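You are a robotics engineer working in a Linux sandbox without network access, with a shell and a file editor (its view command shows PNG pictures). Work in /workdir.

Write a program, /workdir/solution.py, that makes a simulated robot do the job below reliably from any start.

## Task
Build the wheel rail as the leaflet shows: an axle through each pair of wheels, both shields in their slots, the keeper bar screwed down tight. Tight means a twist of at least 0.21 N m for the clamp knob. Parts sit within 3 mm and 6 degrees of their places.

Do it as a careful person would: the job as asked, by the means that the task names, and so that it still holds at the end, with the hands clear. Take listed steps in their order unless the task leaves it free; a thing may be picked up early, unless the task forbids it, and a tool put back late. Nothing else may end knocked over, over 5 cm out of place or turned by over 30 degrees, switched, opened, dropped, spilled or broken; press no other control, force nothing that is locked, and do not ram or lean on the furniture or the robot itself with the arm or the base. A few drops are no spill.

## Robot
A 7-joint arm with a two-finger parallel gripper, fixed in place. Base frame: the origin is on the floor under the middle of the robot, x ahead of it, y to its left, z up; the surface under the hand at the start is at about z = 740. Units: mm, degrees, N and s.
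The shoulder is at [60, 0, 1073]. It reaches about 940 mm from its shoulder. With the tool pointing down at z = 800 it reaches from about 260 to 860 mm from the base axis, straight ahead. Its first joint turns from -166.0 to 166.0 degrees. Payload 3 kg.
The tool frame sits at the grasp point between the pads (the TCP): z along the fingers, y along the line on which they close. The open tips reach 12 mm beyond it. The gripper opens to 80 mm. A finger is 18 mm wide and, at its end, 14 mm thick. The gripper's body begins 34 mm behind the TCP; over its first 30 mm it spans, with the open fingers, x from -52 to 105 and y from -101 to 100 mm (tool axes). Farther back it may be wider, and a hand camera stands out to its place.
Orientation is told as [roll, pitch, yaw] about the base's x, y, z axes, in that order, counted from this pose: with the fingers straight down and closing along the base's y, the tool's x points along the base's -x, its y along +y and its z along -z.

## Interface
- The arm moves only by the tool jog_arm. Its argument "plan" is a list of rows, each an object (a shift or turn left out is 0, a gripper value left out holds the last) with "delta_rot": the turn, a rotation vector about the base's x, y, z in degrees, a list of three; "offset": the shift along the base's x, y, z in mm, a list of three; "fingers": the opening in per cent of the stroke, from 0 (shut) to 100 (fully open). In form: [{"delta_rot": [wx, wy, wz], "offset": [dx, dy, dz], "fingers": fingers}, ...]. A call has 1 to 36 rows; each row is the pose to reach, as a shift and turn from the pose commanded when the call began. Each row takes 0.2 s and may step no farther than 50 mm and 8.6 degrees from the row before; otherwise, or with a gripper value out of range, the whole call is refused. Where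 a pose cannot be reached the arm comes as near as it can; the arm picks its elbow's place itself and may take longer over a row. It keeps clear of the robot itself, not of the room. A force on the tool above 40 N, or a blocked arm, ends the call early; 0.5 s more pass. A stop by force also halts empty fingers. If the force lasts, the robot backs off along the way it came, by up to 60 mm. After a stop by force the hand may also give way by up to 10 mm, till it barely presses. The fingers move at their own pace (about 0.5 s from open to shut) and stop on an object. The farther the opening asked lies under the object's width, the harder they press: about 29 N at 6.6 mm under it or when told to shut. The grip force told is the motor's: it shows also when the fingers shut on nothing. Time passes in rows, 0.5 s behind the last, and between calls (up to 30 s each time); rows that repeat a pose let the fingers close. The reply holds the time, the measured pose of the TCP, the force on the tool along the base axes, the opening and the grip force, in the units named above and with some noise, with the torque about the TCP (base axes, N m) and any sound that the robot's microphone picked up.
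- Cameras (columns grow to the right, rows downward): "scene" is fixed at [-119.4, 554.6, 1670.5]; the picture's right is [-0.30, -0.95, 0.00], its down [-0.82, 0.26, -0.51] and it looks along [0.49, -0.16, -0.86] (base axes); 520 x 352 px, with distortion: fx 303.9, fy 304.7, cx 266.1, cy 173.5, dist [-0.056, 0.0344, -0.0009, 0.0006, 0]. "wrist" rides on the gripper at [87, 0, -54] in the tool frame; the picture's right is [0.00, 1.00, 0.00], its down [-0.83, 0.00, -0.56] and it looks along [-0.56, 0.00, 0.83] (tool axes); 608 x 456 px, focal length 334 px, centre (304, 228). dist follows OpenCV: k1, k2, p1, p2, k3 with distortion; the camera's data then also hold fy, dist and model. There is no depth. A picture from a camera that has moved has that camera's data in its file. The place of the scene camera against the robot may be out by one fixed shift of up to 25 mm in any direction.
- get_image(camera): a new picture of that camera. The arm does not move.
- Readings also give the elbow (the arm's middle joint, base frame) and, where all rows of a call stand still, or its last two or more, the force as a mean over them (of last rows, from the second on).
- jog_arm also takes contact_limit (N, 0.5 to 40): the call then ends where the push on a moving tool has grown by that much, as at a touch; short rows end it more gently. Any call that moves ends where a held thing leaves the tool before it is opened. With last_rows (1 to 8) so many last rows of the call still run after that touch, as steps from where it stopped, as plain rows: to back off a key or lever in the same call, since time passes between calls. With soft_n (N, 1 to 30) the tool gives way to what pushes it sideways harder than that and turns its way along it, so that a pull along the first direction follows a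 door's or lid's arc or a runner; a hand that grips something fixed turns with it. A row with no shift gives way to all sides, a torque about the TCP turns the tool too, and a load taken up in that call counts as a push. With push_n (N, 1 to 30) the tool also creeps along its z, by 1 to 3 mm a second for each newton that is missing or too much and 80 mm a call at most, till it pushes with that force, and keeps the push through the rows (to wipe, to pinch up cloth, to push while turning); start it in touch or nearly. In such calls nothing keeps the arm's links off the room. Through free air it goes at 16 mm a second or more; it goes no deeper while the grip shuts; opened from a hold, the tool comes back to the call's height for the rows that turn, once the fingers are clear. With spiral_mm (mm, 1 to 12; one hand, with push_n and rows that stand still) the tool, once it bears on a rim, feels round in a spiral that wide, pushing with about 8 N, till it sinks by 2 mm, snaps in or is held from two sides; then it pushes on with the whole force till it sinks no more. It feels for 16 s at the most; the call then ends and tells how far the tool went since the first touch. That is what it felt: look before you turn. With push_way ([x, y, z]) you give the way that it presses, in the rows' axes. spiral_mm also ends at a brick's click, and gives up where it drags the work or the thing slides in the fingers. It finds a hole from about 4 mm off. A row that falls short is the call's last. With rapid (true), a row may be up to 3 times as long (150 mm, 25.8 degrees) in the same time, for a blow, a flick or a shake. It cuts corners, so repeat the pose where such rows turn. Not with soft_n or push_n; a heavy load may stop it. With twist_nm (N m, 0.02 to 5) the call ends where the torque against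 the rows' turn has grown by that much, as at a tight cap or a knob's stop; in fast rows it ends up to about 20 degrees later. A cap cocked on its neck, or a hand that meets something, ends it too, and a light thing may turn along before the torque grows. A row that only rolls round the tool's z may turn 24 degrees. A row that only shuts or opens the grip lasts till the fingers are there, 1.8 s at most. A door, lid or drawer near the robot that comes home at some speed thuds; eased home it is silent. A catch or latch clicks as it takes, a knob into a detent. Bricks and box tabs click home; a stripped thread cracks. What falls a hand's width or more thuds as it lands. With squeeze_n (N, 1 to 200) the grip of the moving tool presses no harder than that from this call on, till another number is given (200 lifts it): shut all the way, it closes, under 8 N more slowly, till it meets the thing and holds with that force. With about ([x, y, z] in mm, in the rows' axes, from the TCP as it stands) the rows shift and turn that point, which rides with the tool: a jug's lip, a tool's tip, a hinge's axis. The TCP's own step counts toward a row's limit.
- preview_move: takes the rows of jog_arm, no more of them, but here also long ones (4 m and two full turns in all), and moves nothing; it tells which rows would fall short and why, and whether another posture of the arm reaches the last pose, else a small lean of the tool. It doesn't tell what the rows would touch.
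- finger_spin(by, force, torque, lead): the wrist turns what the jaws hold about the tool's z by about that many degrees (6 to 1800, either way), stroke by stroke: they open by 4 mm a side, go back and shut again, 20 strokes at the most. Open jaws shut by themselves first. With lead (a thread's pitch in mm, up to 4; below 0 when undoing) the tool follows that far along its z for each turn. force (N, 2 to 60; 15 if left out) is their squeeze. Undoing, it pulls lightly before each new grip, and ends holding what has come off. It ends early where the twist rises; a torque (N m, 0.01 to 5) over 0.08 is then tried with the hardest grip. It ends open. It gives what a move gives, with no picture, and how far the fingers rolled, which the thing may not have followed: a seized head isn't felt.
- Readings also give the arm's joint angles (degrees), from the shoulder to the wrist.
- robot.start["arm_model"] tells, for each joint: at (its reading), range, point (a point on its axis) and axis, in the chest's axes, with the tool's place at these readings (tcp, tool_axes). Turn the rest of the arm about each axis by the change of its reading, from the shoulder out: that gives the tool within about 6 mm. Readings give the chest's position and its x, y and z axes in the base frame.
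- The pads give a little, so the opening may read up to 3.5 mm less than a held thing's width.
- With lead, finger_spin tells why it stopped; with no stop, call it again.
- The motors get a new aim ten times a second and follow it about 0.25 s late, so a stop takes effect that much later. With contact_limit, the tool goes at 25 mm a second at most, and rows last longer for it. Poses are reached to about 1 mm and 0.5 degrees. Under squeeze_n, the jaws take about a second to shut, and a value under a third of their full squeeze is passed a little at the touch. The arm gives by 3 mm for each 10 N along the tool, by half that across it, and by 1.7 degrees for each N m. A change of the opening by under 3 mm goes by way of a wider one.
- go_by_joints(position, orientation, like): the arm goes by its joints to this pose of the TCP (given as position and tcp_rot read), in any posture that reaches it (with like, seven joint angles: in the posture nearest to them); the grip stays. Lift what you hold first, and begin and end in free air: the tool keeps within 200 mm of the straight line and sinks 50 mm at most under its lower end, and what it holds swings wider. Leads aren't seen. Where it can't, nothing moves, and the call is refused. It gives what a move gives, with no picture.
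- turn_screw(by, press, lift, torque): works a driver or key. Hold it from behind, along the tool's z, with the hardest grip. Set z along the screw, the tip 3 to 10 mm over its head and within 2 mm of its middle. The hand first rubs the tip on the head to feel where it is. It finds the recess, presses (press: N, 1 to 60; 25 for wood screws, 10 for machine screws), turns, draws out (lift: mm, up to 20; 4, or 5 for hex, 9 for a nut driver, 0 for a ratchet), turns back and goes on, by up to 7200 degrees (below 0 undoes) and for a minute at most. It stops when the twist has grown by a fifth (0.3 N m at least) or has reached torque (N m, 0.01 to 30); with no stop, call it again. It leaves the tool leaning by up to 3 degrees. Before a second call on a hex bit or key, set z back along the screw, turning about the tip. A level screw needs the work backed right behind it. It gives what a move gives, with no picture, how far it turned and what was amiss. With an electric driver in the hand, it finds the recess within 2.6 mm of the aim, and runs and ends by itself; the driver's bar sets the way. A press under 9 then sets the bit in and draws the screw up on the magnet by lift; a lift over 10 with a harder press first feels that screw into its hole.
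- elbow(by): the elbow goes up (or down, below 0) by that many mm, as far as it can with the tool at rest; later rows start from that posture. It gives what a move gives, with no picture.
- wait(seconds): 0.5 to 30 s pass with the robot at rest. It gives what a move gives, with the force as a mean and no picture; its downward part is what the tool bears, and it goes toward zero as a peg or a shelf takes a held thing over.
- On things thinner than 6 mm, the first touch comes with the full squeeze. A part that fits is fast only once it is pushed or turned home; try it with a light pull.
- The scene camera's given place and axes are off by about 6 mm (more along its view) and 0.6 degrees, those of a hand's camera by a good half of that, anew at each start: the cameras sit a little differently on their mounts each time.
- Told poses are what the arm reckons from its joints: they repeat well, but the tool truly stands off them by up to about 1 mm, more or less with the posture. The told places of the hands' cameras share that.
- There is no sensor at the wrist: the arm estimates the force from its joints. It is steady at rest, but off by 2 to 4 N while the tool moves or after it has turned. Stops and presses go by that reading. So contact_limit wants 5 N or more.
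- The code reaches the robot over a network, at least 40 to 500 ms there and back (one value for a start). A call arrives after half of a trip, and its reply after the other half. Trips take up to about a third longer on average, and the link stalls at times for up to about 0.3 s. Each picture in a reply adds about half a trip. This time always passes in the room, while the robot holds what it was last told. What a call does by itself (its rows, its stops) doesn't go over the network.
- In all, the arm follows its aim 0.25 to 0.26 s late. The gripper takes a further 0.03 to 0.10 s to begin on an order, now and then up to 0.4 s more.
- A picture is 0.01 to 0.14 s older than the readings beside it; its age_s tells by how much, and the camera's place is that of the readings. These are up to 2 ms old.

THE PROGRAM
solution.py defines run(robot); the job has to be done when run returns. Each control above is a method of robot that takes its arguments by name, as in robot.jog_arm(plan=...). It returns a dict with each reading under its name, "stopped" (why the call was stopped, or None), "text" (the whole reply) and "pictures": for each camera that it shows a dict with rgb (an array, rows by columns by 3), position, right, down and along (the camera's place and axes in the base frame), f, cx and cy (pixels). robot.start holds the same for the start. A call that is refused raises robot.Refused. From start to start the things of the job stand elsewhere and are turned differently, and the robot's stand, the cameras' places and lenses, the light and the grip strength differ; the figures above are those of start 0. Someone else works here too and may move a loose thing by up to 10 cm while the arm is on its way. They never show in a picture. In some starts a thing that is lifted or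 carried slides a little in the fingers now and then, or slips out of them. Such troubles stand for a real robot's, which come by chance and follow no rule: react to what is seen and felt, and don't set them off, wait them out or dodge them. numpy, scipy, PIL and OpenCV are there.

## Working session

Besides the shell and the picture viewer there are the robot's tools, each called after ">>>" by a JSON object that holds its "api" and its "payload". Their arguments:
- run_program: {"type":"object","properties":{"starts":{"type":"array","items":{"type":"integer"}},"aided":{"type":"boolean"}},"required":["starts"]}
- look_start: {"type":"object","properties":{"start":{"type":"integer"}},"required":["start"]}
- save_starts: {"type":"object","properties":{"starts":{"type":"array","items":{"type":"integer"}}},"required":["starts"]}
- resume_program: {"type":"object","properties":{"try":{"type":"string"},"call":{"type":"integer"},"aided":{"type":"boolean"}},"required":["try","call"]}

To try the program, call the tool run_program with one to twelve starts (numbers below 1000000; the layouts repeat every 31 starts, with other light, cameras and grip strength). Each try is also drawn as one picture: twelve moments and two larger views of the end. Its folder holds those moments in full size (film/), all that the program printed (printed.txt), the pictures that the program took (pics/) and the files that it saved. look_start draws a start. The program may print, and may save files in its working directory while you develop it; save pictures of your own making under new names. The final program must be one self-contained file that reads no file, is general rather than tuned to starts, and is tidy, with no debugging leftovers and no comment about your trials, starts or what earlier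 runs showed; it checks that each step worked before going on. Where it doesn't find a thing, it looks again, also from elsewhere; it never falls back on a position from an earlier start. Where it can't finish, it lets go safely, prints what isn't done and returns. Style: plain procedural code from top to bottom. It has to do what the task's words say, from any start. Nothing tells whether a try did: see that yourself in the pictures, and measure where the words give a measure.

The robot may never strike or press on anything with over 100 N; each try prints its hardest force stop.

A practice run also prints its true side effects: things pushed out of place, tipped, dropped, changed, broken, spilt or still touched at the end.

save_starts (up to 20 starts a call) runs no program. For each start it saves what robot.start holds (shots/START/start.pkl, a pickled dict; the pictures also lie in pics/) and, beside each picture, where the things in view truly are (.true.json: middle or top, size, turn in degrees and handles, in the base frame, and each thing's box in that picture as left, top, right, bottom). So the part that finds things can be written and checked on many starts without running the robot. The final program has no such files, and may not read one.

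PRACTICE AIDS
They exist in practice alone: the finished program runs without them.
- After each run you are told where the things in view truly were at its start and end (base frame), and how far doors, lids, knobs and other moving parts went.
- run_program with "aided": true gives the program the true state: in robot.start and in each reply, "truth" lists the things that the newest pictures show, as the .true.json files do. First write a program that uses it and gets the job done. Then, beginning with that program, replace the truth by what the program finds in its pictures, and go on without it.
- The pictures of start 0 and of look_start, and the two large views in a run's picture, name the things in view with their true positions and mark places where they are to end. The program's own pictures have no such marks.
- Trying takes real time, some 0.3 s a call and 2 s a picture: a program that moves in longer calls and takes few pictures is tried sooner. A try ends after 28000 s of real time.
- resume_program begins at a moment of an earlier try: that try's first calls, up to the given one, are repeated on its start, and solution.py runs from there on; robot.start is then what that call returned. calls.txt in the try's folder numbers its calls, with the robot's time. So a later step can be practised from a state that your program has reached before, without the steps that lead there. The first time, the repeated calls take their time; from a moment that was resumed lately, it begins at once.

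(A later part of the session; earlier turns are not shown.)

View /workdir/view/a.png

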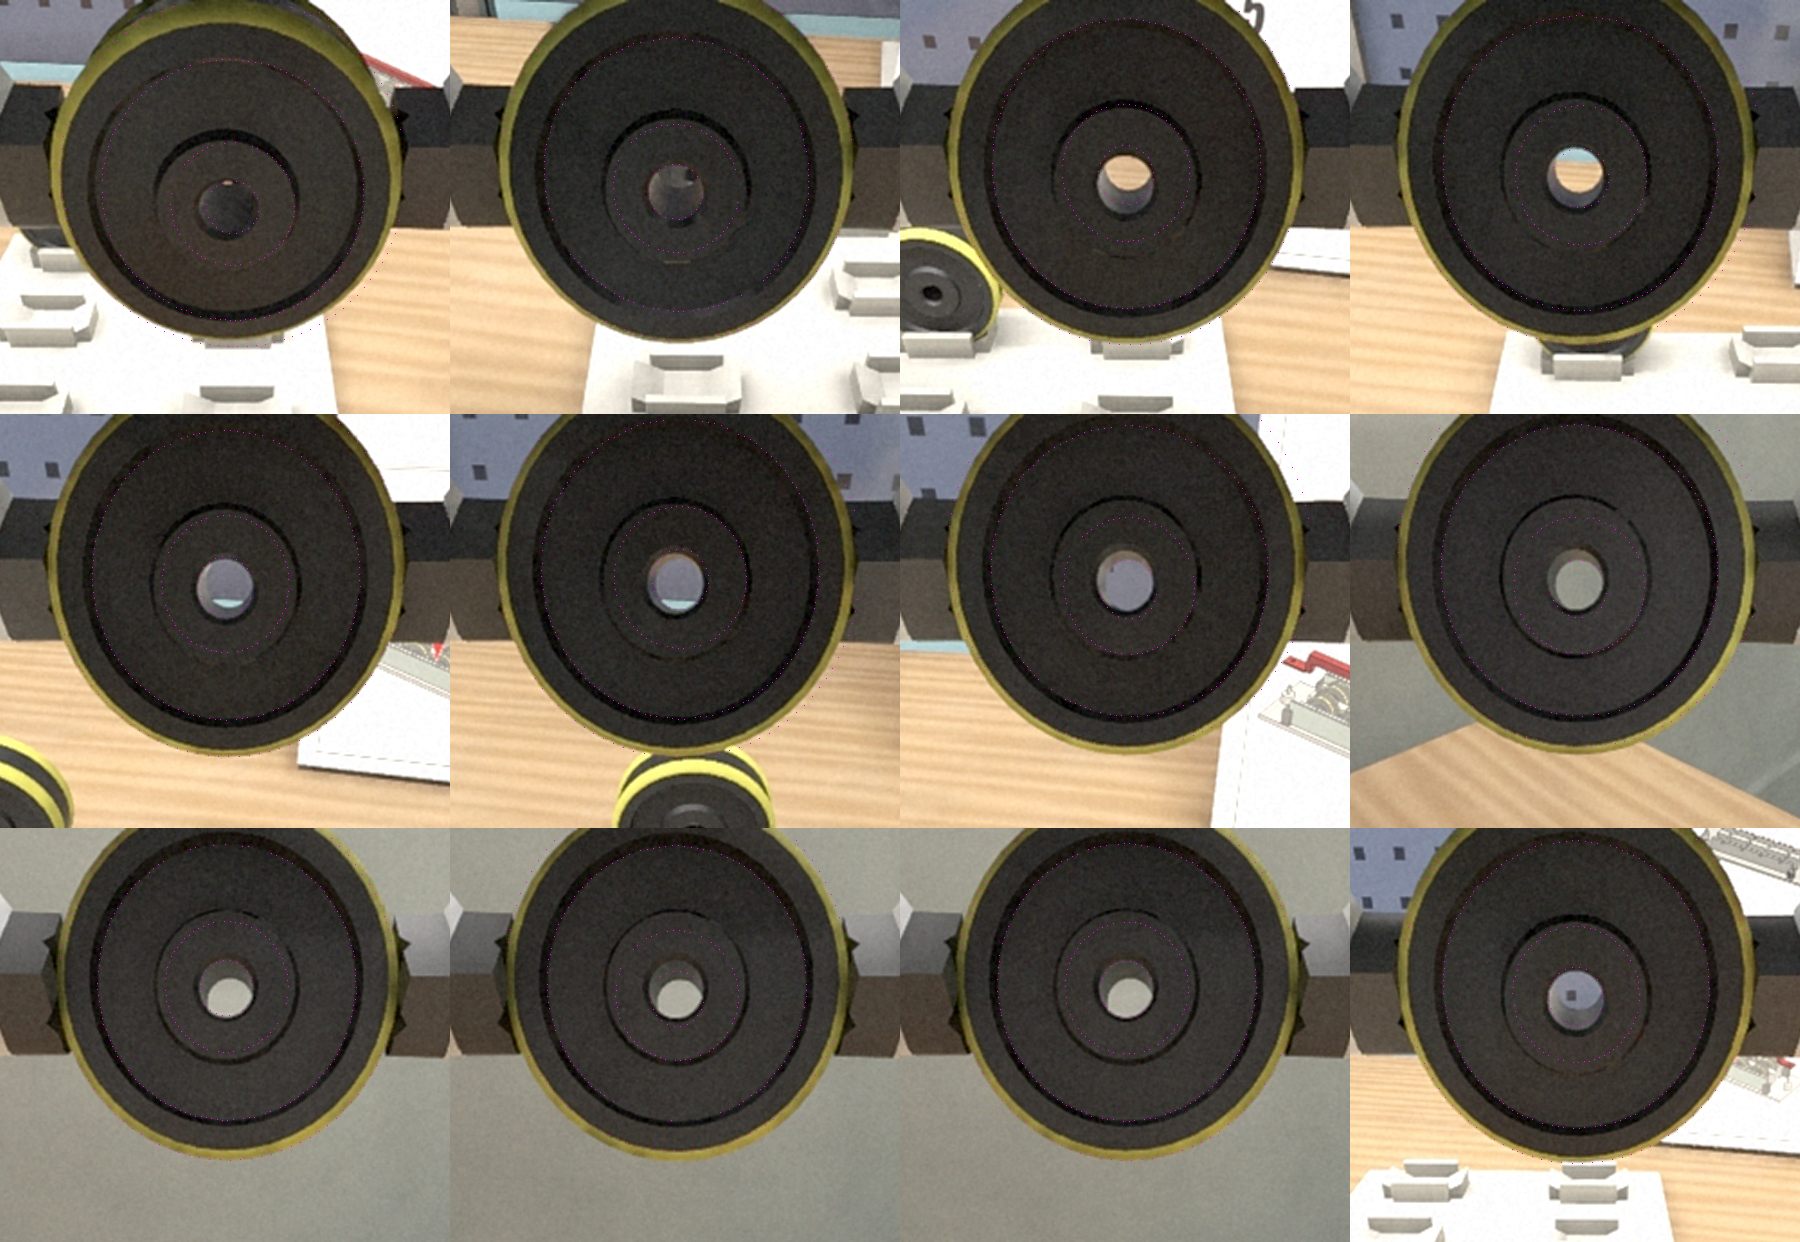

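```bash
cd /workdir && wc -l src/*.py && cat src/a_shapes.py src/b_vision.py
```

```text
  231 src/a_shapes.py
  369 src/b_vision.py
  270 src/c_motion.py
  291 src/d_find.py
  506 src/e_work.py
   29 src/z_dev.py
 1696 total
"""Builds the wheel rail: wheels, axles, shields, keeper bar and clamp knobs, in that order.

Every thing is a set of convex solids. They serve to measure it by its edges in the wrist
camera's pictures, to tell what hides what, and to keep the hand clear of it.
Units are mm, degrees and N; poses are 4 x 4 matrices.
"""
from itertools import combinations, product

import cv2
import numpy as np
from numpy.linalg import inv, norm
from scipy.ndimage import map_coordinates, maximum_filter1d
from scipy.spatial import ConvexHull
from scipy.spatial.transform import Rotation

BENCH_Z = 740.0
SIDES = (-1, 1)
ONE_COLOURED = ('axle', 'shield', 'keeper', 'knob')
UP = np.array([0.0, 0.0, 1.0])


# ---------------------------------------------------------------- poses

def pose(x=0.0, y=0.0, z=0.0, yaw=0.0, pitch=0.0, roll=0.0):
    m = np.eye(4)
    m[:3, :3] = Rotation.from_euler('xyz', [roll, pitch, yaw], degrees=True).as_matrix()
    m[:3, 3] = x, y, z
    return m


def turn(vector):
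    return Rotation.from_rotvec(vector, degrees=True).as_matrix()


def turn_between(a, b):
    """The rotation vector that takes pose a to pose b."""
    return Rotation.from_matrix(b[:3, :3] @ a[:3, :3].T).as_rotvec(degrees=True)


def moved(m, shift, rotation=(0, 0, 0)):
    """The pose shifted, and turned about its own origin."""
    out = m.copy()
    out[:3, :3] = turn(rotation) @ m[:3, :3]
    out[:3, 3] += shift
    return out


def apply(m, points):
    return np.asarray(points, float) @ m[:3, :3].T + m[:3, 3]


def heading(vector):
    return np.degrees(np.arctan2(vector[1], vector[0]))


def tilt(m):
    """The angle between the pose's z and the vertical."""
    return np.degrees(np.arccos(np.clip(m[2, 2], -1, 1)))


def wrap(angle, period=360):
    return (angle + period / 2) % period - period / 2


# ---------------------------------------------------------------- shapes

def grid(xs, ys, zs):
    """All combinations of the coordinates; two of each give a box."""
    return np.array(list(product(*map(np.atleast_1d, (xs, ys, zs)))), float)


def both(value):
    return -value, value


def lathe(axis, profile, centre=(0, 0, 0), count=24):
    """Rings about a coordinate axis, one for each (place on the axis, radius)."""
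    a = np.arange(count) * 2 * np.pi / count
    rings = np.vstack([np.c_[np.full(count, h), r * np.cos(a), r * np.sin(a)] for h, r in profile])
    return np.roll(rings, axis, axis=1) + centre


def border(xs, ys, z, step=45):
    """Points along the sides of a level rectangle."""
    along = [np.linspace(a, b, int((b - a) / step) + 2) for a, b in (xs, ys)]
    return np.vstack([grid(along[0], ys, z), grid(xs, along[1][1:-1], z)])


def depth_outside(shape, points):
    """How far each point lies outside the shape (below 0: inside)."""
    sides = points @ shape['planes'][:, :3].T + shape['planes'][:, 3]
    return np.maximum.reduceat(sides, shape['firsts'], axis=1).min(axis=1)


def make_shape(solids, marks=(), step=1.5):
    """Face planes and edge points of convex solids; marks are (colour, points) to know it by."""
    planes, edges = [], []
    for corners in solids:
        hull = ConvexHull(corners)
        planes.append(np.unique(hull.equations.round(5), axis=0))
        for face, k in product(range(len(hull.simplices)), range(3)):
            other = hull.neighbors[face, k]
            left, right = hull.equations[[face, other], :3]
            if other > face and left @ right < 0.9999:
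                a, b = corners[hull.simplices[face, [k - 1, k - 2]]]
                length = norm(b - a)
                count = max(1, int(length / step))
                points = a + np.outer((np.arange(count) + 0.5) / count, b - a)
                edges.append(np.c_[points, np.tile(np.r_[(b - a) / length, left, right], (count, 1))])
    corners = np.vstack(solids)
    shape = {'planes': np.vstack(planes), 'firsts': np.cumsum([0] + [len(p) for p in planes[:-1]]),
             'low': corners.min(axis=0), 'high': corners.max(axis=0), 'marks': marks}
    edges = np.vstack(edges).reshape(-1, 4, 3)
    point, _, left, right = edges.transpose(1, 0, 2)
    in_the_open = np.minimum(depth_outside(shape, point + 0.1 * left), depth_outside(shape, point + 0.1 * right))
    on_a_flat = depth_outside(shape, point + 0.3 * (left + right)) > 0
    shape['edges'] = edges[(in_the_open > 0) | ~on_a_flat & (depth_outside(shape, point) > -0.05)]
    return shape


def board_marks(xs, ys, z):
    inner, outer = np.array([8, -8]), np.array([-10, 10])
    return [('grey', border(xs + inner, ys + inner, z)), ('wood', border(xs + outer, ys + outer, z))]


STATIONS = (-96, -32, 32, 96)
STUD_X = 178


def frame_shape():
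    solids = [grid(both(195), both(61.5), (0, 12))]
    ends = [(-134, -134)] + [(x + s * 4.2, x + s * 5.3) for x in STATIONS for s in SIDES] + [(134, 134)]
    for ys in (both(8.9), (30.7, 38.4), (-38.4, -30.7)):
        solids.append(grid(both(134), ys, (12, 40.4)))
        for (low_a, top_a), (low_b, top_b) in zip(ends[::2], ends[1::2]):
            solids.append(np.vstack([grid((low_a, low_b), ys, 40.4), grid((top_a, top_b), ys, 49)]))
    post = (((134, 143.2), (42.8, 47.9)), ((134, 143.2), (53.25, 58.4)), ((143.2, 150.8), (42.8, 58.4)))
    solids += [grid(xs, ys, (12, 40.4)) * mirror for xs, ys in post for mirror in grid(SIDES, SIDES, 1)]
    for x in both(STUD_X):
        solids += [lathe(2, ((12, 11), (28.7, 11)), (x, 0, 0)), lathe(2, ((28.7, 2.9), (44.5, 2.9)), (x, 0, 0))]
    posts = grid((-147, -142, -137, 137, 142, 147), (-55, -46, 46, 55), 36)
    return make_shape(solids, board_marks(both(195), both(61.5), 12.1) + [('black', posts)])


def wheel_shape():
    rim = np.array([(4.9, 26.8), (6.2, 27.8), (7.5, 27.9), (8.8, 27.5), (9.7, 26.8), (10, 25.2)])
    solids = [lathe(1, rim * [s, 1], count=48) for s in SIDES] + [lathe(1, ((-4.9, 26.75), (4.9, 26.75)), count=48)]
    return make_shape(solids, [('yellow', lathe(1, ((-7.5, 28), (7.5, 28))))])


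WHEEL_SLOTS = grid(both(44), (-93, -31, 31, 93), 39.3)


def wheel_tray_shape():
    solids = [grid(both(85), both(120), (0, 8))]
    for slot, s in product(WHEEL_SLOTS * [1, 1, 0], SIDES):
        solids.append(grid(both(15), (10.7 * s, 14.7 * s), (8, 20)) + slot)
        solids.append(np.vstack([grid((3 * s, 21 * s), both(10), 8), grid(21 * s, both(10), 18.5)]) + slot)
    return make_shape(solids, board_marks(both(85), both(120), 8.1))


AXLE_SLOTS = grid((-66, -22, 22, 66), 0, 26.3)


def axle_shape():
    return make_shape([lathe(0, ((-46, 2.2), (-42, 4), (42, 4), (46, 2.2)))],
                      [('shiny', grid(np.linspace(-42, 42, 8), 0, 0))], step=0.8)


def axle_board_shape():
    solids = [grid(both(90), (-170, 70), (0, 8.3))] + [grid(both(85), (26 * s, 34 * s), (8.3, 22.4)) for s in SIDES]
    for x, mirror in product(AXLE_SLOTS[:, 0], grid(SIDES, SIDES, 1)):
        solids.append(grid((4.5, 8.3), (26, 34), (22.4, 27)) * mirror + [x, 0, 0])
    return make_shape(solids, board_marks(both(90), (-170, 70), 8.4) + [
        ('plain', grid((-65, 0, 65), (-145, -80), 8.4))])


SHIELD_SLOTS = grid(0, both(21), 28.3)


def shield_shape():
    return make_shape([grid(both(141.7), both(1.9), both(23))],
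                      [('green', grid(np.linspace(-136, 136, 18), 0, (-10, 6, 22)))])


def shield_tray_shape():
    solids = [grid(both(200), (-35, 81), (0, 5.2))]
    for y, mirror in product(SHIELD_SLOTS[:, 1], grid(SIDES, SIDES, 1)):
        solids.append(grid((90, 109.5), (2.6, 9.6), (5.2, 21.2)) * mirror + [0, y, 0])
    return make_shape(solids, board_marks(both(200), (-35, 81), 5.3))


def keeper_shape():
    solids = [grid(both(144), both(7.7), (21.8, 37.7))]
    for s in SIDES:
        solids += [grid((136 * s, 146.5 * s), both(7.7), (0, 30)), grid((146.5 * s, 192 * s), both(10.9), (0, 4.5)),
                   lathe(2, ((3, 3.7), (4.65, 3.7)), (STUD_X * s, 0, 0))]
    inside = np.vstack([grid(np.linspace(-140, 140, 15), both(3), 35), grid((-187, -163, 163, 187), both(6), 2.5)])
    return make_shape(solids, [('red', inside)])


def knob_shape():
    outline = ((14.6, 0.4), (13.9, 1.9), (10.2, 5.6))
    lobe = np.vstack([grid(x, both(y), (10.4, 23.1)) for x, y in outline])
    solids = [apply(pose(yaw=yaw), lobe) for yaw in range(0, 360, 60)]
    solids += [lathe(2, ((10.4, 12.1), (23.1, 12.1))), lathe(2, ((0, 7.8), (10.4, 7.8)))]
    return make_shape(solids, [('orange', lathe(2, ((12, 4), (20, 9.5)), count=6))], step=0.8)


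def leaflet_shape():
    """The leaflet on its stand, from the middle of its lower edge."""
    along = np.linspace(-208, 208, 12)
    return make_shape([np.vstack([grid(both(216), 0, (0, 4)), grid(both(216), 180, (0, 272))])], [
        ('grey', grid(along, 8, 16)), ('grey', grid(along, 56, 88)),
        ('wood', grid(along, -8, 0)), ('wood', grid(both(226), (0, 10, 20), 0))], step=4)


SHAPES = {
    'frame': frame_shape(), 'wheel': wheel_shape(), 'wheel tray': wheel_tray_shape(), 'axle': axle_shape(),
    'axle board': axle_board_shape(), 'shield': shield_shape(), 'shield tray': shield_tray_shape(),
    'keeper': keeper_shape(), 'knob': knob_shape(), 'leaflet': leaflet_shape(),
    'finger': make_shape([grid(both(9), (0, 14), (-8, 11.7)),
                          np.vstack([grid(both(9), (0, 14.5), -8), grid(both(10.5), (0, 26), (-26, -34))])], step=3),
    'open pads': make_shape([grid(both(8.8), ys, (-6.2, 8.75)) * [1, s, 1]
                             for ys in ((40.1, 49.3), (49.32, 54.2)) for s in SIDES]),
    'hand': make_shape([np.vstack([grid(both(18), both(98), -36), grid(both(26), both(102), -50),
                                   grid(both(33), both(102), -100)]),
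                        np.vstack([grid((0, 88), both(30), -48), grid((0, 125), both(30), (-80, -100))]),
                        grid((-52, 0), both(40), (-100, -45)), lathe(2, ((-290, 60), (-100, 60)), count=8)], step=8),
}


# ---------------------------------------------------------------- what is known

STATE = {}
THINGS = []
TOOL = {'id': -1, 'kind': 'tool', 'pose': np.eye(4), 'on': None, 'lost': False}


def add_thing(kind, place, on=None):
    """Notes a thing; with `on`, its pose counts from that thing and rides with it."""
    THINGS.append({'id': len(THINGS), 'kind': kind, 'pose': place, 'on': on, 'lost': on is None,
                   'fallen': False, 'placed': False, 'least share': 0.3, 'strokes': 0})
    return THINGS[-1]


def where(thing):
    return where(thing['on']) @ thing['pose'] if thing['on'] else thing['pose']


def set_place(thing, place, on):
    thing['on'], thing['pose'] = on, inv(where(on)) @ place if on else place


def lose(thing):
    """Notes that the thing is not where it was; a part may then lie in any way."""
    thing.update({'lost': True, 'fallen': thing['kind'] in RACKS, 'placed': False})


def things(*kinds):
    return [thing for thing in THINGS if thing['kind'] in kinds]


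def the(kind):
    return things(kind)[0]


def known(thing):
    return not thing['lost'] and (thing['on'] is None or known(thing['on']))


def bodies(among=THINGS, without=()):
    return [(SHAPES[t['kind']], where(t)) for t in among if t not in without and known(t)]


def finger_bodies(tool, opening):
    return [(SHAPES['finger'], tool @ pose(yaw=yaw) @ pose(y=opening / 2)) for yaw in (0, 180)]


# ---------------------------------------------------------------- pictures

WOOD_CHROMA = np.array([0.18, -0.22])
EDGE_MIN = 3.5


def make_view(picture, tool, opening):
    rgb = picture['rgb'].astype(np.float32)
    return {'rgb': rgb, 'tones': 16 * np.sqrt(cv2.GaussianBlur(rgb, (0, 0), 0.6) + 10), 'tool': tool,
            'fingers': finger_bodies(tool, opening), 'f': picture['f'],
            'centre': np.array([picture['cx'], picture['cy']]) - 0.5}


def camera(view):
    return view['tool'] @ STATE['mount']


def project(view, points):
    """Pixels of the points, and which of them lie in the picture."""
    local = apply(inv(camera(view)), points)
    pixels = view['centre'] + view['f'] * local[:, :2] / np.maximum(local[:, 2:], 1)
    size = view['rgb'].shape[1::-1]
    return pixels, (local[:, 2] > 10) & (pixels > 3).all(axis=1) & (pixels < np.subtract(size, 4)).all(axis=1)


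def hidden(points, eye, obstacles, grown=-0.1):
    """Which points have an obstacle, grown by so much, between them and the eye."""
    out = np.zeros(len(points), bool)
    for shape, place in obstacles:
        to_local = inv(place)
        start, end = apply(to_local, points), apply(to_local, eye)
        ray = end - start + 1e-9
        a, b = (shape['low'] - grown - start) / ray, (shape['high'] + grown - start) / ray
        near = ~out & (np.minimum(a, b).max(axis=1).clip(0) < np.maximum(a, b).min(axis=1))
        if near.any():
            normals, offsets = shape['planes'][:, :3], shape['planes'][:, 3] - grown
            at_start, at_end = start[near] @ normals.T + offsets, normals @ end + offsets
            crossing = at_start / (at_start - at_end + 1e-9)
            enter = np.where(at_start > 0, np.where(at_end > 0, 2, crossing), 0)
            leave = np.where((at_start <= 0) & (at_end > 0), crossing, 1)
            out[near] = (np.maximum.reduceat(enter, shape['firsts'], axis=1)
                         < np.minimum.reduceat(leave, shape['firsts'], axis=1)).any(axis=1)
    return out


def in_sight(view, points, obstacles):
    seen = project(view, points)[1]
    eye = camera(view)[:3, 3]
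    seen[seen] = ~hidden(points[seen], eye, view['fingers'], 0.6)
    seen[seen] = ~hidden(points[seen], eye, obstacles)
    return seen


def chroma(view):
    """Log red and log blue against green, and log green."""
    logs = np.log(cv2.GaussianBlur(view['rgb'], (0, 0), 0.7) + 8)
    return np.dstack([logs[..., 0] - logs[..., 1], logs[..., 2] - logs[..., 1], logs[..., 1]])


def balance_colours(views):
    """Takes the bench's wood, the commonest warm colour, as the reference for all colours."""
    pixels = np.vstack([chroma(view)[::4, ::4].reshape(-1, 3) for view in views])
    wood = np.median(pixels[pixels[:, 0] - pixels[:, 1] > 0.3], axis=0)
    for _ in range(3):
        wood = np.median(pixels[norm(pixels[:, :2] - wood[:2], axis=1) < 0.12], axis=0)
    STATE['cast'] = wood - np.r_[WOOD_CHROMA, 0]


def colours(view):
    if 'colours' not in view:
        red, blue, light = (chroma(view) - STATE['cast']).transpose(2, 0, 1)
        grey = np.hypot(red + 0.01, blue - 0.025) < 0.1
        contrast = cv2.morphologyEx(light, cv2.MORPH_GRADIENT, np.ones((7, 7)))
        streaks = sum(cv2.morphologyEx(light, way, np.ones((9, 9))) for way in (cv2.MORPH_TOPHAT, cv2.MORPH_BLACKHAT))
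        view['colours'] = {
            'wood': np.hypot(red - WOOD_CHROMA[0], blue - WOOD_CHROMA[1]) < 0.11,
            'grey': grey & (light > -0.8), 'black': (light < -0.7) & (np.hypot(red, blue) < 0.2),
            'plain': grey & (contrast < 0.12),
            'shiny': (cv2.blur(streaks, (5, 5)) > 0.13) & (np.hypot(red, blue) < 0.22),
            'yellow': (blue < -0.25) & (red < -0.25 * blue), 'green': (red < -0.065) & (blue < -0.3 * red),
            'orange': (red > 0.36) & (blue < -0.4 * red), 'red': (red > 0.3) & (blue > -0.3 * red)}
    return view['colours']


def coloured(view, colour, points):
    column, row = project(view, points)[0].round().astype(int).T
    return colours(view)[colour][row, column]


def colour_share(thing, views):
    """The share of a thing's marks in sight that show its colour."""
    hits, obstacles = [], bodies(without=[thing] if thing['kind'] in ONE_COLOURED else [])
    for view, (colour, marks) in product(views, SHAPES[thing['kind']]['marks']):
        points = apply(where(thing), marks)
        hits += list(coloured(view, colour, points[in_sight(view, points, obstacles)]))
    return np.mean(hits) if len(hits) > 2 else 0.0


# ---------------------------------------------------------------- finding things roughly

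CELL = 4
CELL_XS, CELL_YS = np.arange(-400, 1100, CELL), np.arange(-1000, 1050, CELL)


def uncovered(view, covers):
    """1 in the pixels that neither the fingers nor the covers take up, else 0."""
    free = np.ones(view['rgb'].shape[:2], np.float32)
    for shape, place in view['fingers'] + covers:
        points = apply(place, shape['edges'][:, 0])
        pixels, inside = project(view, points[apply(inv(camera(view)), points)[:, 2] > 10])
        if inside.any():
            outline = cv2.convexHull(pixels.astype(np.int32))
            cv2.fillConvexPoly(free, outline, 0)
            cv2.polylines(free, [outline], True, 0, 7)
    return free


def plan_map(views, frees, colour, z, doubt=0.1):
    """Seen from above: how far the views agree that the colour lies at that height."""
    total, count = 0.3 * doubt, doubt
    cells = np.array([[0, CELL, CELL_XS[0]], [CELL, 0, CELL_YS[0]], [0, 0, z], [0, 0, 1]])
    for view, free in zip(views, frees):
        lens = np.array([[view['f'], 0, view['centre'][0]], [0, view['f'], view['centre'][1]], [0, 0, 1]])
        layers = cv2.warpPerspective(np.dstack([colours(view)[colour] * free, free]),
                                     lens @ inv(camera(view))[:3] @ cells, (len(CELL_YS), len(CELL_XS)),
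                                     flags=cv2.INTER_LINEAR | cv2.WARP_INVERSE_MAP)
        total, count = total + layers[..., 0], count + layers[..., 1]
    return total / np.maximum(count, 3 * doubt)


def likely_places(marks, views, covers, z, yaws, count=3):
    """The level poses at height z at which the views best show the marks, with their scores."""
    margin = 300 // CELL
    rows, columns = len(CELL_XS), len(CELL_YS)
    frees = [uncovered(view, covers) for view in views]
    maps = {(colour, h): np.pad((plan_map(views, frees, colour, z + h) * 100).astype(np.int16), margin)
            for colour, points in marks for h in set(points[:, 2])}
    best, best_yaw = np.zeros((rows, columns), np.int16), np.zeros((rows, columns))
    for yaw in yaws:
        score = np.zeros_like(best)
        for colour, points in marks:
            cells = (apply(pose(yaw=yaw), points)[:, :2] / CELL).round().astype(int) + margin
            for (i, j), h in zip(cells, points[:, 2]):
                score += maps[colour, h][i:i + rows, j:j + columns]
        best_yaw[score > best] = yaw
        best = np.maximum(best, score)
    places = []
    for _ in range(count):
        i, j = np.unravel_index(best.argmax(), best.shape)
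        score = best[i, j] / 100 / sum(len(points) for _, points in marks)
        places.append((score, pose(CELL_XS[i], CELL_YS[j], z, best_yaw[i, j])))
        cv2.circle(best, (int(j), int(i)), 24 // CELL, 0, -1)
    return places


def unexplained(view, kind):
    """1 in the pixels where no known thing could be taken for a part of that kind, else 0."""
    free = uncovered(view, bodies(things(kind, 'leaflet')))
    if kind == 'axle':
        for thing in filter(known, THINGS):
            for column, row in visible_edges(thing, view)[1].round().astype(int).tolist():
                cv2.circle(free, (column, row), 4, 0, -1)
    return free


def likely_poses(kind, views, avoid=(), count=8):
    """The poses, however turned, at which the views best show a part's colour, with their scores.
    They are bred from random tries, away from the places to avoid."""
    chance = np.random.default_rng(0)
    colour, edges = SHAPES[kind]['marks'][0][0], chance.permutation(SHAPES[kind]['edges'])[:90]
    marks = edges[:, 0] - (1.3 if kind == 'axle' else 0.6) * (edges[:, 2] + edges[:, 3])
    frees = [unexplained(view, kind) for view in views]
    corner = np.array([CELL_XS[0], CELL_YS[0], STATE['bench'] - 2])
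    volume = np.dstack([plan_map(views, frees, colour, corner[2] + z, 1) for z in range(0, 120, CELL)])
    cells = np.argwhere(volume > 0.4)
    for place in avoid:
        cells = cells[norm((corner + CELL * cells - place[:3, 3])[:, :2], axis=1) > 70]
    if not len(cells):
        return []
    weights = volume[tuple(cells.T)].astype(float) ** 10
    angles = np.c_[chance.uniform(-180, 180, 20000), chance.laplace(0, 12, 20000), chance.uniform(-180, 180, 20000)]
    tries = np.c_[corner + CELL * chance.choice(cells, 20000, p=weights / weights.sum()), angles]
    tries[:, :3] -= Rotation.from_euler('xyz', angles, degrees=True).apply(chance.choice(marks, 20000))

    def score(numbers):
        turns = Rotation.from_euler('xyz', numbers[:, 3:], degrees=True).as_matrix()
        points = (turns @ marks.T + (numbers[:, :3] - corner)[..., None]) / CELL
        return map_coordinates(volume, points.transpose(1, 0, 2), order=1).mean(axis=1)

    tries = tries[np.argsort(-score(tries))[:400]]
    sizes = norm([marks[:, [1, 2]], marks[:, [0, 2]], marks[:, [0, 1]]], axis=2).max(axis=1)
    for step in np.geomspace(8, 0.7, 16):
        brood = tries + chance.normal(0, step, (16, *tries.shape)) * np.r_[0.6, 0.6, 0.6, np.degrees(1 / sizes)]
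        brood[0] = tries
        scores = score(brood.reshape(-1, 6)).reshape(16, -1)
        tries = brood[scores.argmax(axis=0), np.arange(len(tries))]
    poses, scores = [], scores.max(axis=0)
    for k in np.argsort(-scores):
        place = pose(*tries[k, :3], *tries[k, :2:-1])
        apart = [depth_outside(SHAPES[kind], apply(inv(other) @ place, marks)).max() for _, other in poses]
        if len(poses) < count and min(apart, default=np.inf) > 5:
            poses.append((scores[k], place))
    return poses


# ---------------------------------------------------------------- measuring things by their edges

def visible_edges(thing, view):
    """Points on the edges and outlines that the view shows, with their pixels and normals."""
    place, edges = where(thing), SHAPES[thing['kind']]['edges']
    to_eye = apply(inv(place), camera(view)[:3, 3]) - edges[:, 0]
    left, right = ((edges[:, side] * to_eye).sum(axis=1) > 0 for side in (2, 3))
    sharp = (edges[:, 2] * edges[:, 3]).sum(axis=1) < 0.7
    edges = edges[(left != right) | sharp & left]
    points = apply(place, edges[:, 0])
    pixels = project(view, points)[0]
    along = project(view, apply(place, edges[:, 0] + 0.1 * edges[:, 1]))[0] - pixels
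    along /= norm(along, axis=1, keepdims=True) + 1e-12
    spacing = np.where(abs(along) > 0.7, 4, 2)
    keep = np.unique(np.c_[pixels // spacing, spacing], axis=0, return_index=True)[1]
    keep = keep[in_sight(view, points[keep], bodies())]
    return points[keep], pixels[keep], along[keep, ::-1] * [1, -1]


def edge_profiles(view, pixels, normals, reach):
    """The strength of edges across each pixel, in half pixels from -reach to reach."""
    steps = np.arange(-2 * reach - 1, 2 * reach + 2) / 2
    tones = 0
    for aside in (-1.5, 0, 1.5):
        at = (pixels + normals[:, ::-1] * [aside, -aside])[:, None] + normals[:, None] * steps[:, None]
        tones = tones + cv2.remap(view['tones'], at.astype(np.float32), None, cv2.INTER_CUBIC,
                                  borderMode=cv2.BORDER_REPLICATE) / 3
    return norm(tones[:, 2:] - tones[:, :-2], axis=2)


def nearest_edges(profiles):
    """For each profile: the offset in pixels of its clearest edge, and whether there is one."""
    before, here, after = profiles[:, :-2], profiles[:, 1:-1], profiles[:, 2:]
    offsets = (np.arange(here.shape[1]) - here.shape[1] // 2) / 2
    peaks = (here >= before) & (here > after) & (here > EDGE_MIN)
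    best = np.arange(len(here)), (peaks * np.sqrt(here) / (1 + (offsets / offsets[-1]) ** 2)).argmax(axis=1)
    curve = np.minimum(before[best] - 2 * here[best] + after[best], -1e-6)
    return offsets[best[1]] + 0.25 * (before[best] - after[best]) / curve * peaks[best], peaks[best]


def edge_evidence(thing, views, axes, reach):
    """Edge profiles, and how each edge shifts with the thing (6 columns) and with the camera (6 more)."""
    profiles, slopes = [np.zeros((0, 4 * reach + 1))], [np.zeros((0, 12))]
    for view in views:
        points, pixels, normals = visible_edges(thing, view)
        if len(points):
            eye = camera(view)
            local = apply(inv(eye), points)
            pull = np.c_[normals, -(normals * local[:, :2]).sum(axis=1) / local[:, 2]] * view['f'] / local[:, 2:]
            world = pull @ eye[:3, :3].T
            lever = np.radians(np.cross(points - where(thing)[:3, 3], world))
            in_tool = -world @ view['tool'][:3, :3]
            tool_lever = np.radians(np.cross(apply(inv(view['tool']), points), in_tool))
            slopes.append(np.c_[world @ axes, lever @ axes, in_tool, tool_lever])
            profiles.append(edge_profiles(view, pixels, normals, reach))
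    return np.vstack(profiles), np.vstack(slopes)


def best_guess(profiles, slopes, spread):
    """Tries many small changes of pose and returns the one that lays most edges on edges."""
    chance = np.random.default_rng(0)
    some = chance.permutation(len(slopes))[:400]
    strength, slopes = profiles[some] / (profiles[some] + 2 * EDGE_MIN), slopes[some]
    middle, best = strength.shape[1] // 2, np.zeros(len(spread))
    for scale in (1, 0.4, 0.15):
        width = 1 + 2 * int(0.25 * scale * np.median(norm(slopes * spread, axis=1)))
        blurred = cv2.blur(maximum_filter1d(strength, width, axis=1), (width, 1))
        tries = (best + chance.uniform(-scale, scale, (1500, len(spread))) * spread).clip(-spread, spread)
        tries[0] = best
        columns = (2 * tries @ slopes.T + middle).round().astype(int).clip(0, 2 * middle)
        scores = blurred[np.arange(len(slopes)), columns].mean(axis=1)
        best = tries[(scores - 0.004 * ((tries / spread) ** 2).sum(axis=1)).argmax()]
    return best


def fit(thing, views, spread, axes=np.eye(3), mount_spread=(1e-4,) * 6):
    """Moves the thing, by about the spread at most (3 shifts, 3 turns), till its edges lie on those
    in the views, and with a mount spread the camera too. Returns the share of its edges found;
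    edges that run a rare way count more."""
    spread, total = np.r_[spread, mount_spread], np.zeros(12)
    share = 0.0
    for reach in (30, 4, 3, 2, 2):
        profiles, slopes = edge_evidence(thing, views, axes, reach)
        if len(slopes) < 12:
            return 0.0
        if reach > 4:
            change = best_guess(profiles, slopes, spread)
        else:
            offsets, found = nearest_edges(profiles)
            change, prior = np.zeros(12), (3 / spread) ** 2
            for _ in range(5):
                weighted = slopes.T * found / (1 + ((offsets - slopes @ change) * 4 / reach) ** 2)
                change = np.linalg.solve(weighted @ slopes + np.diag(prior), weighted @ offsets - prior * total)
            telling = slopes[:, :3] ** 2
            share = np.average(found & (abs(offsets - slopes @ change) < 0.8),
                               weights=1 + telling @ (1 / (telling.mean(axis=0) + 0.05 * telling.mean())))
        total += change
        set_place(thing, moved(where(thing), axes @ change[:3], axes @ change[3:6]), thing['on'])
        STATE['mount'] = moved(np.eye(4), change[6:9], change[9:]) @ STATE['mount']
    return share


def best_fit(thing, starts, views, spread, axes):
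    """Fits the thing from each starting pose and keeps the best fit, the first unless another is clearly better."""
    fits = []
    for thing['pose'] in starts:
        fits.append((fit(thing, views, spread, axes) * (0.84 if fits else 1), thing['pose']))
    log('    . fits', np.array([f[0] for f in fits])) if len(fits) > 1 else 0  #DEV
    share, thing['pose'] = max(fits, key=lambda result: result[0])
    return share


def level(shift, yaw, height=0.01, tilt=0.001):
    """The spread for a thing that stands on something level."""
    return shift, shift, height, tilt, tilt, yaw
```

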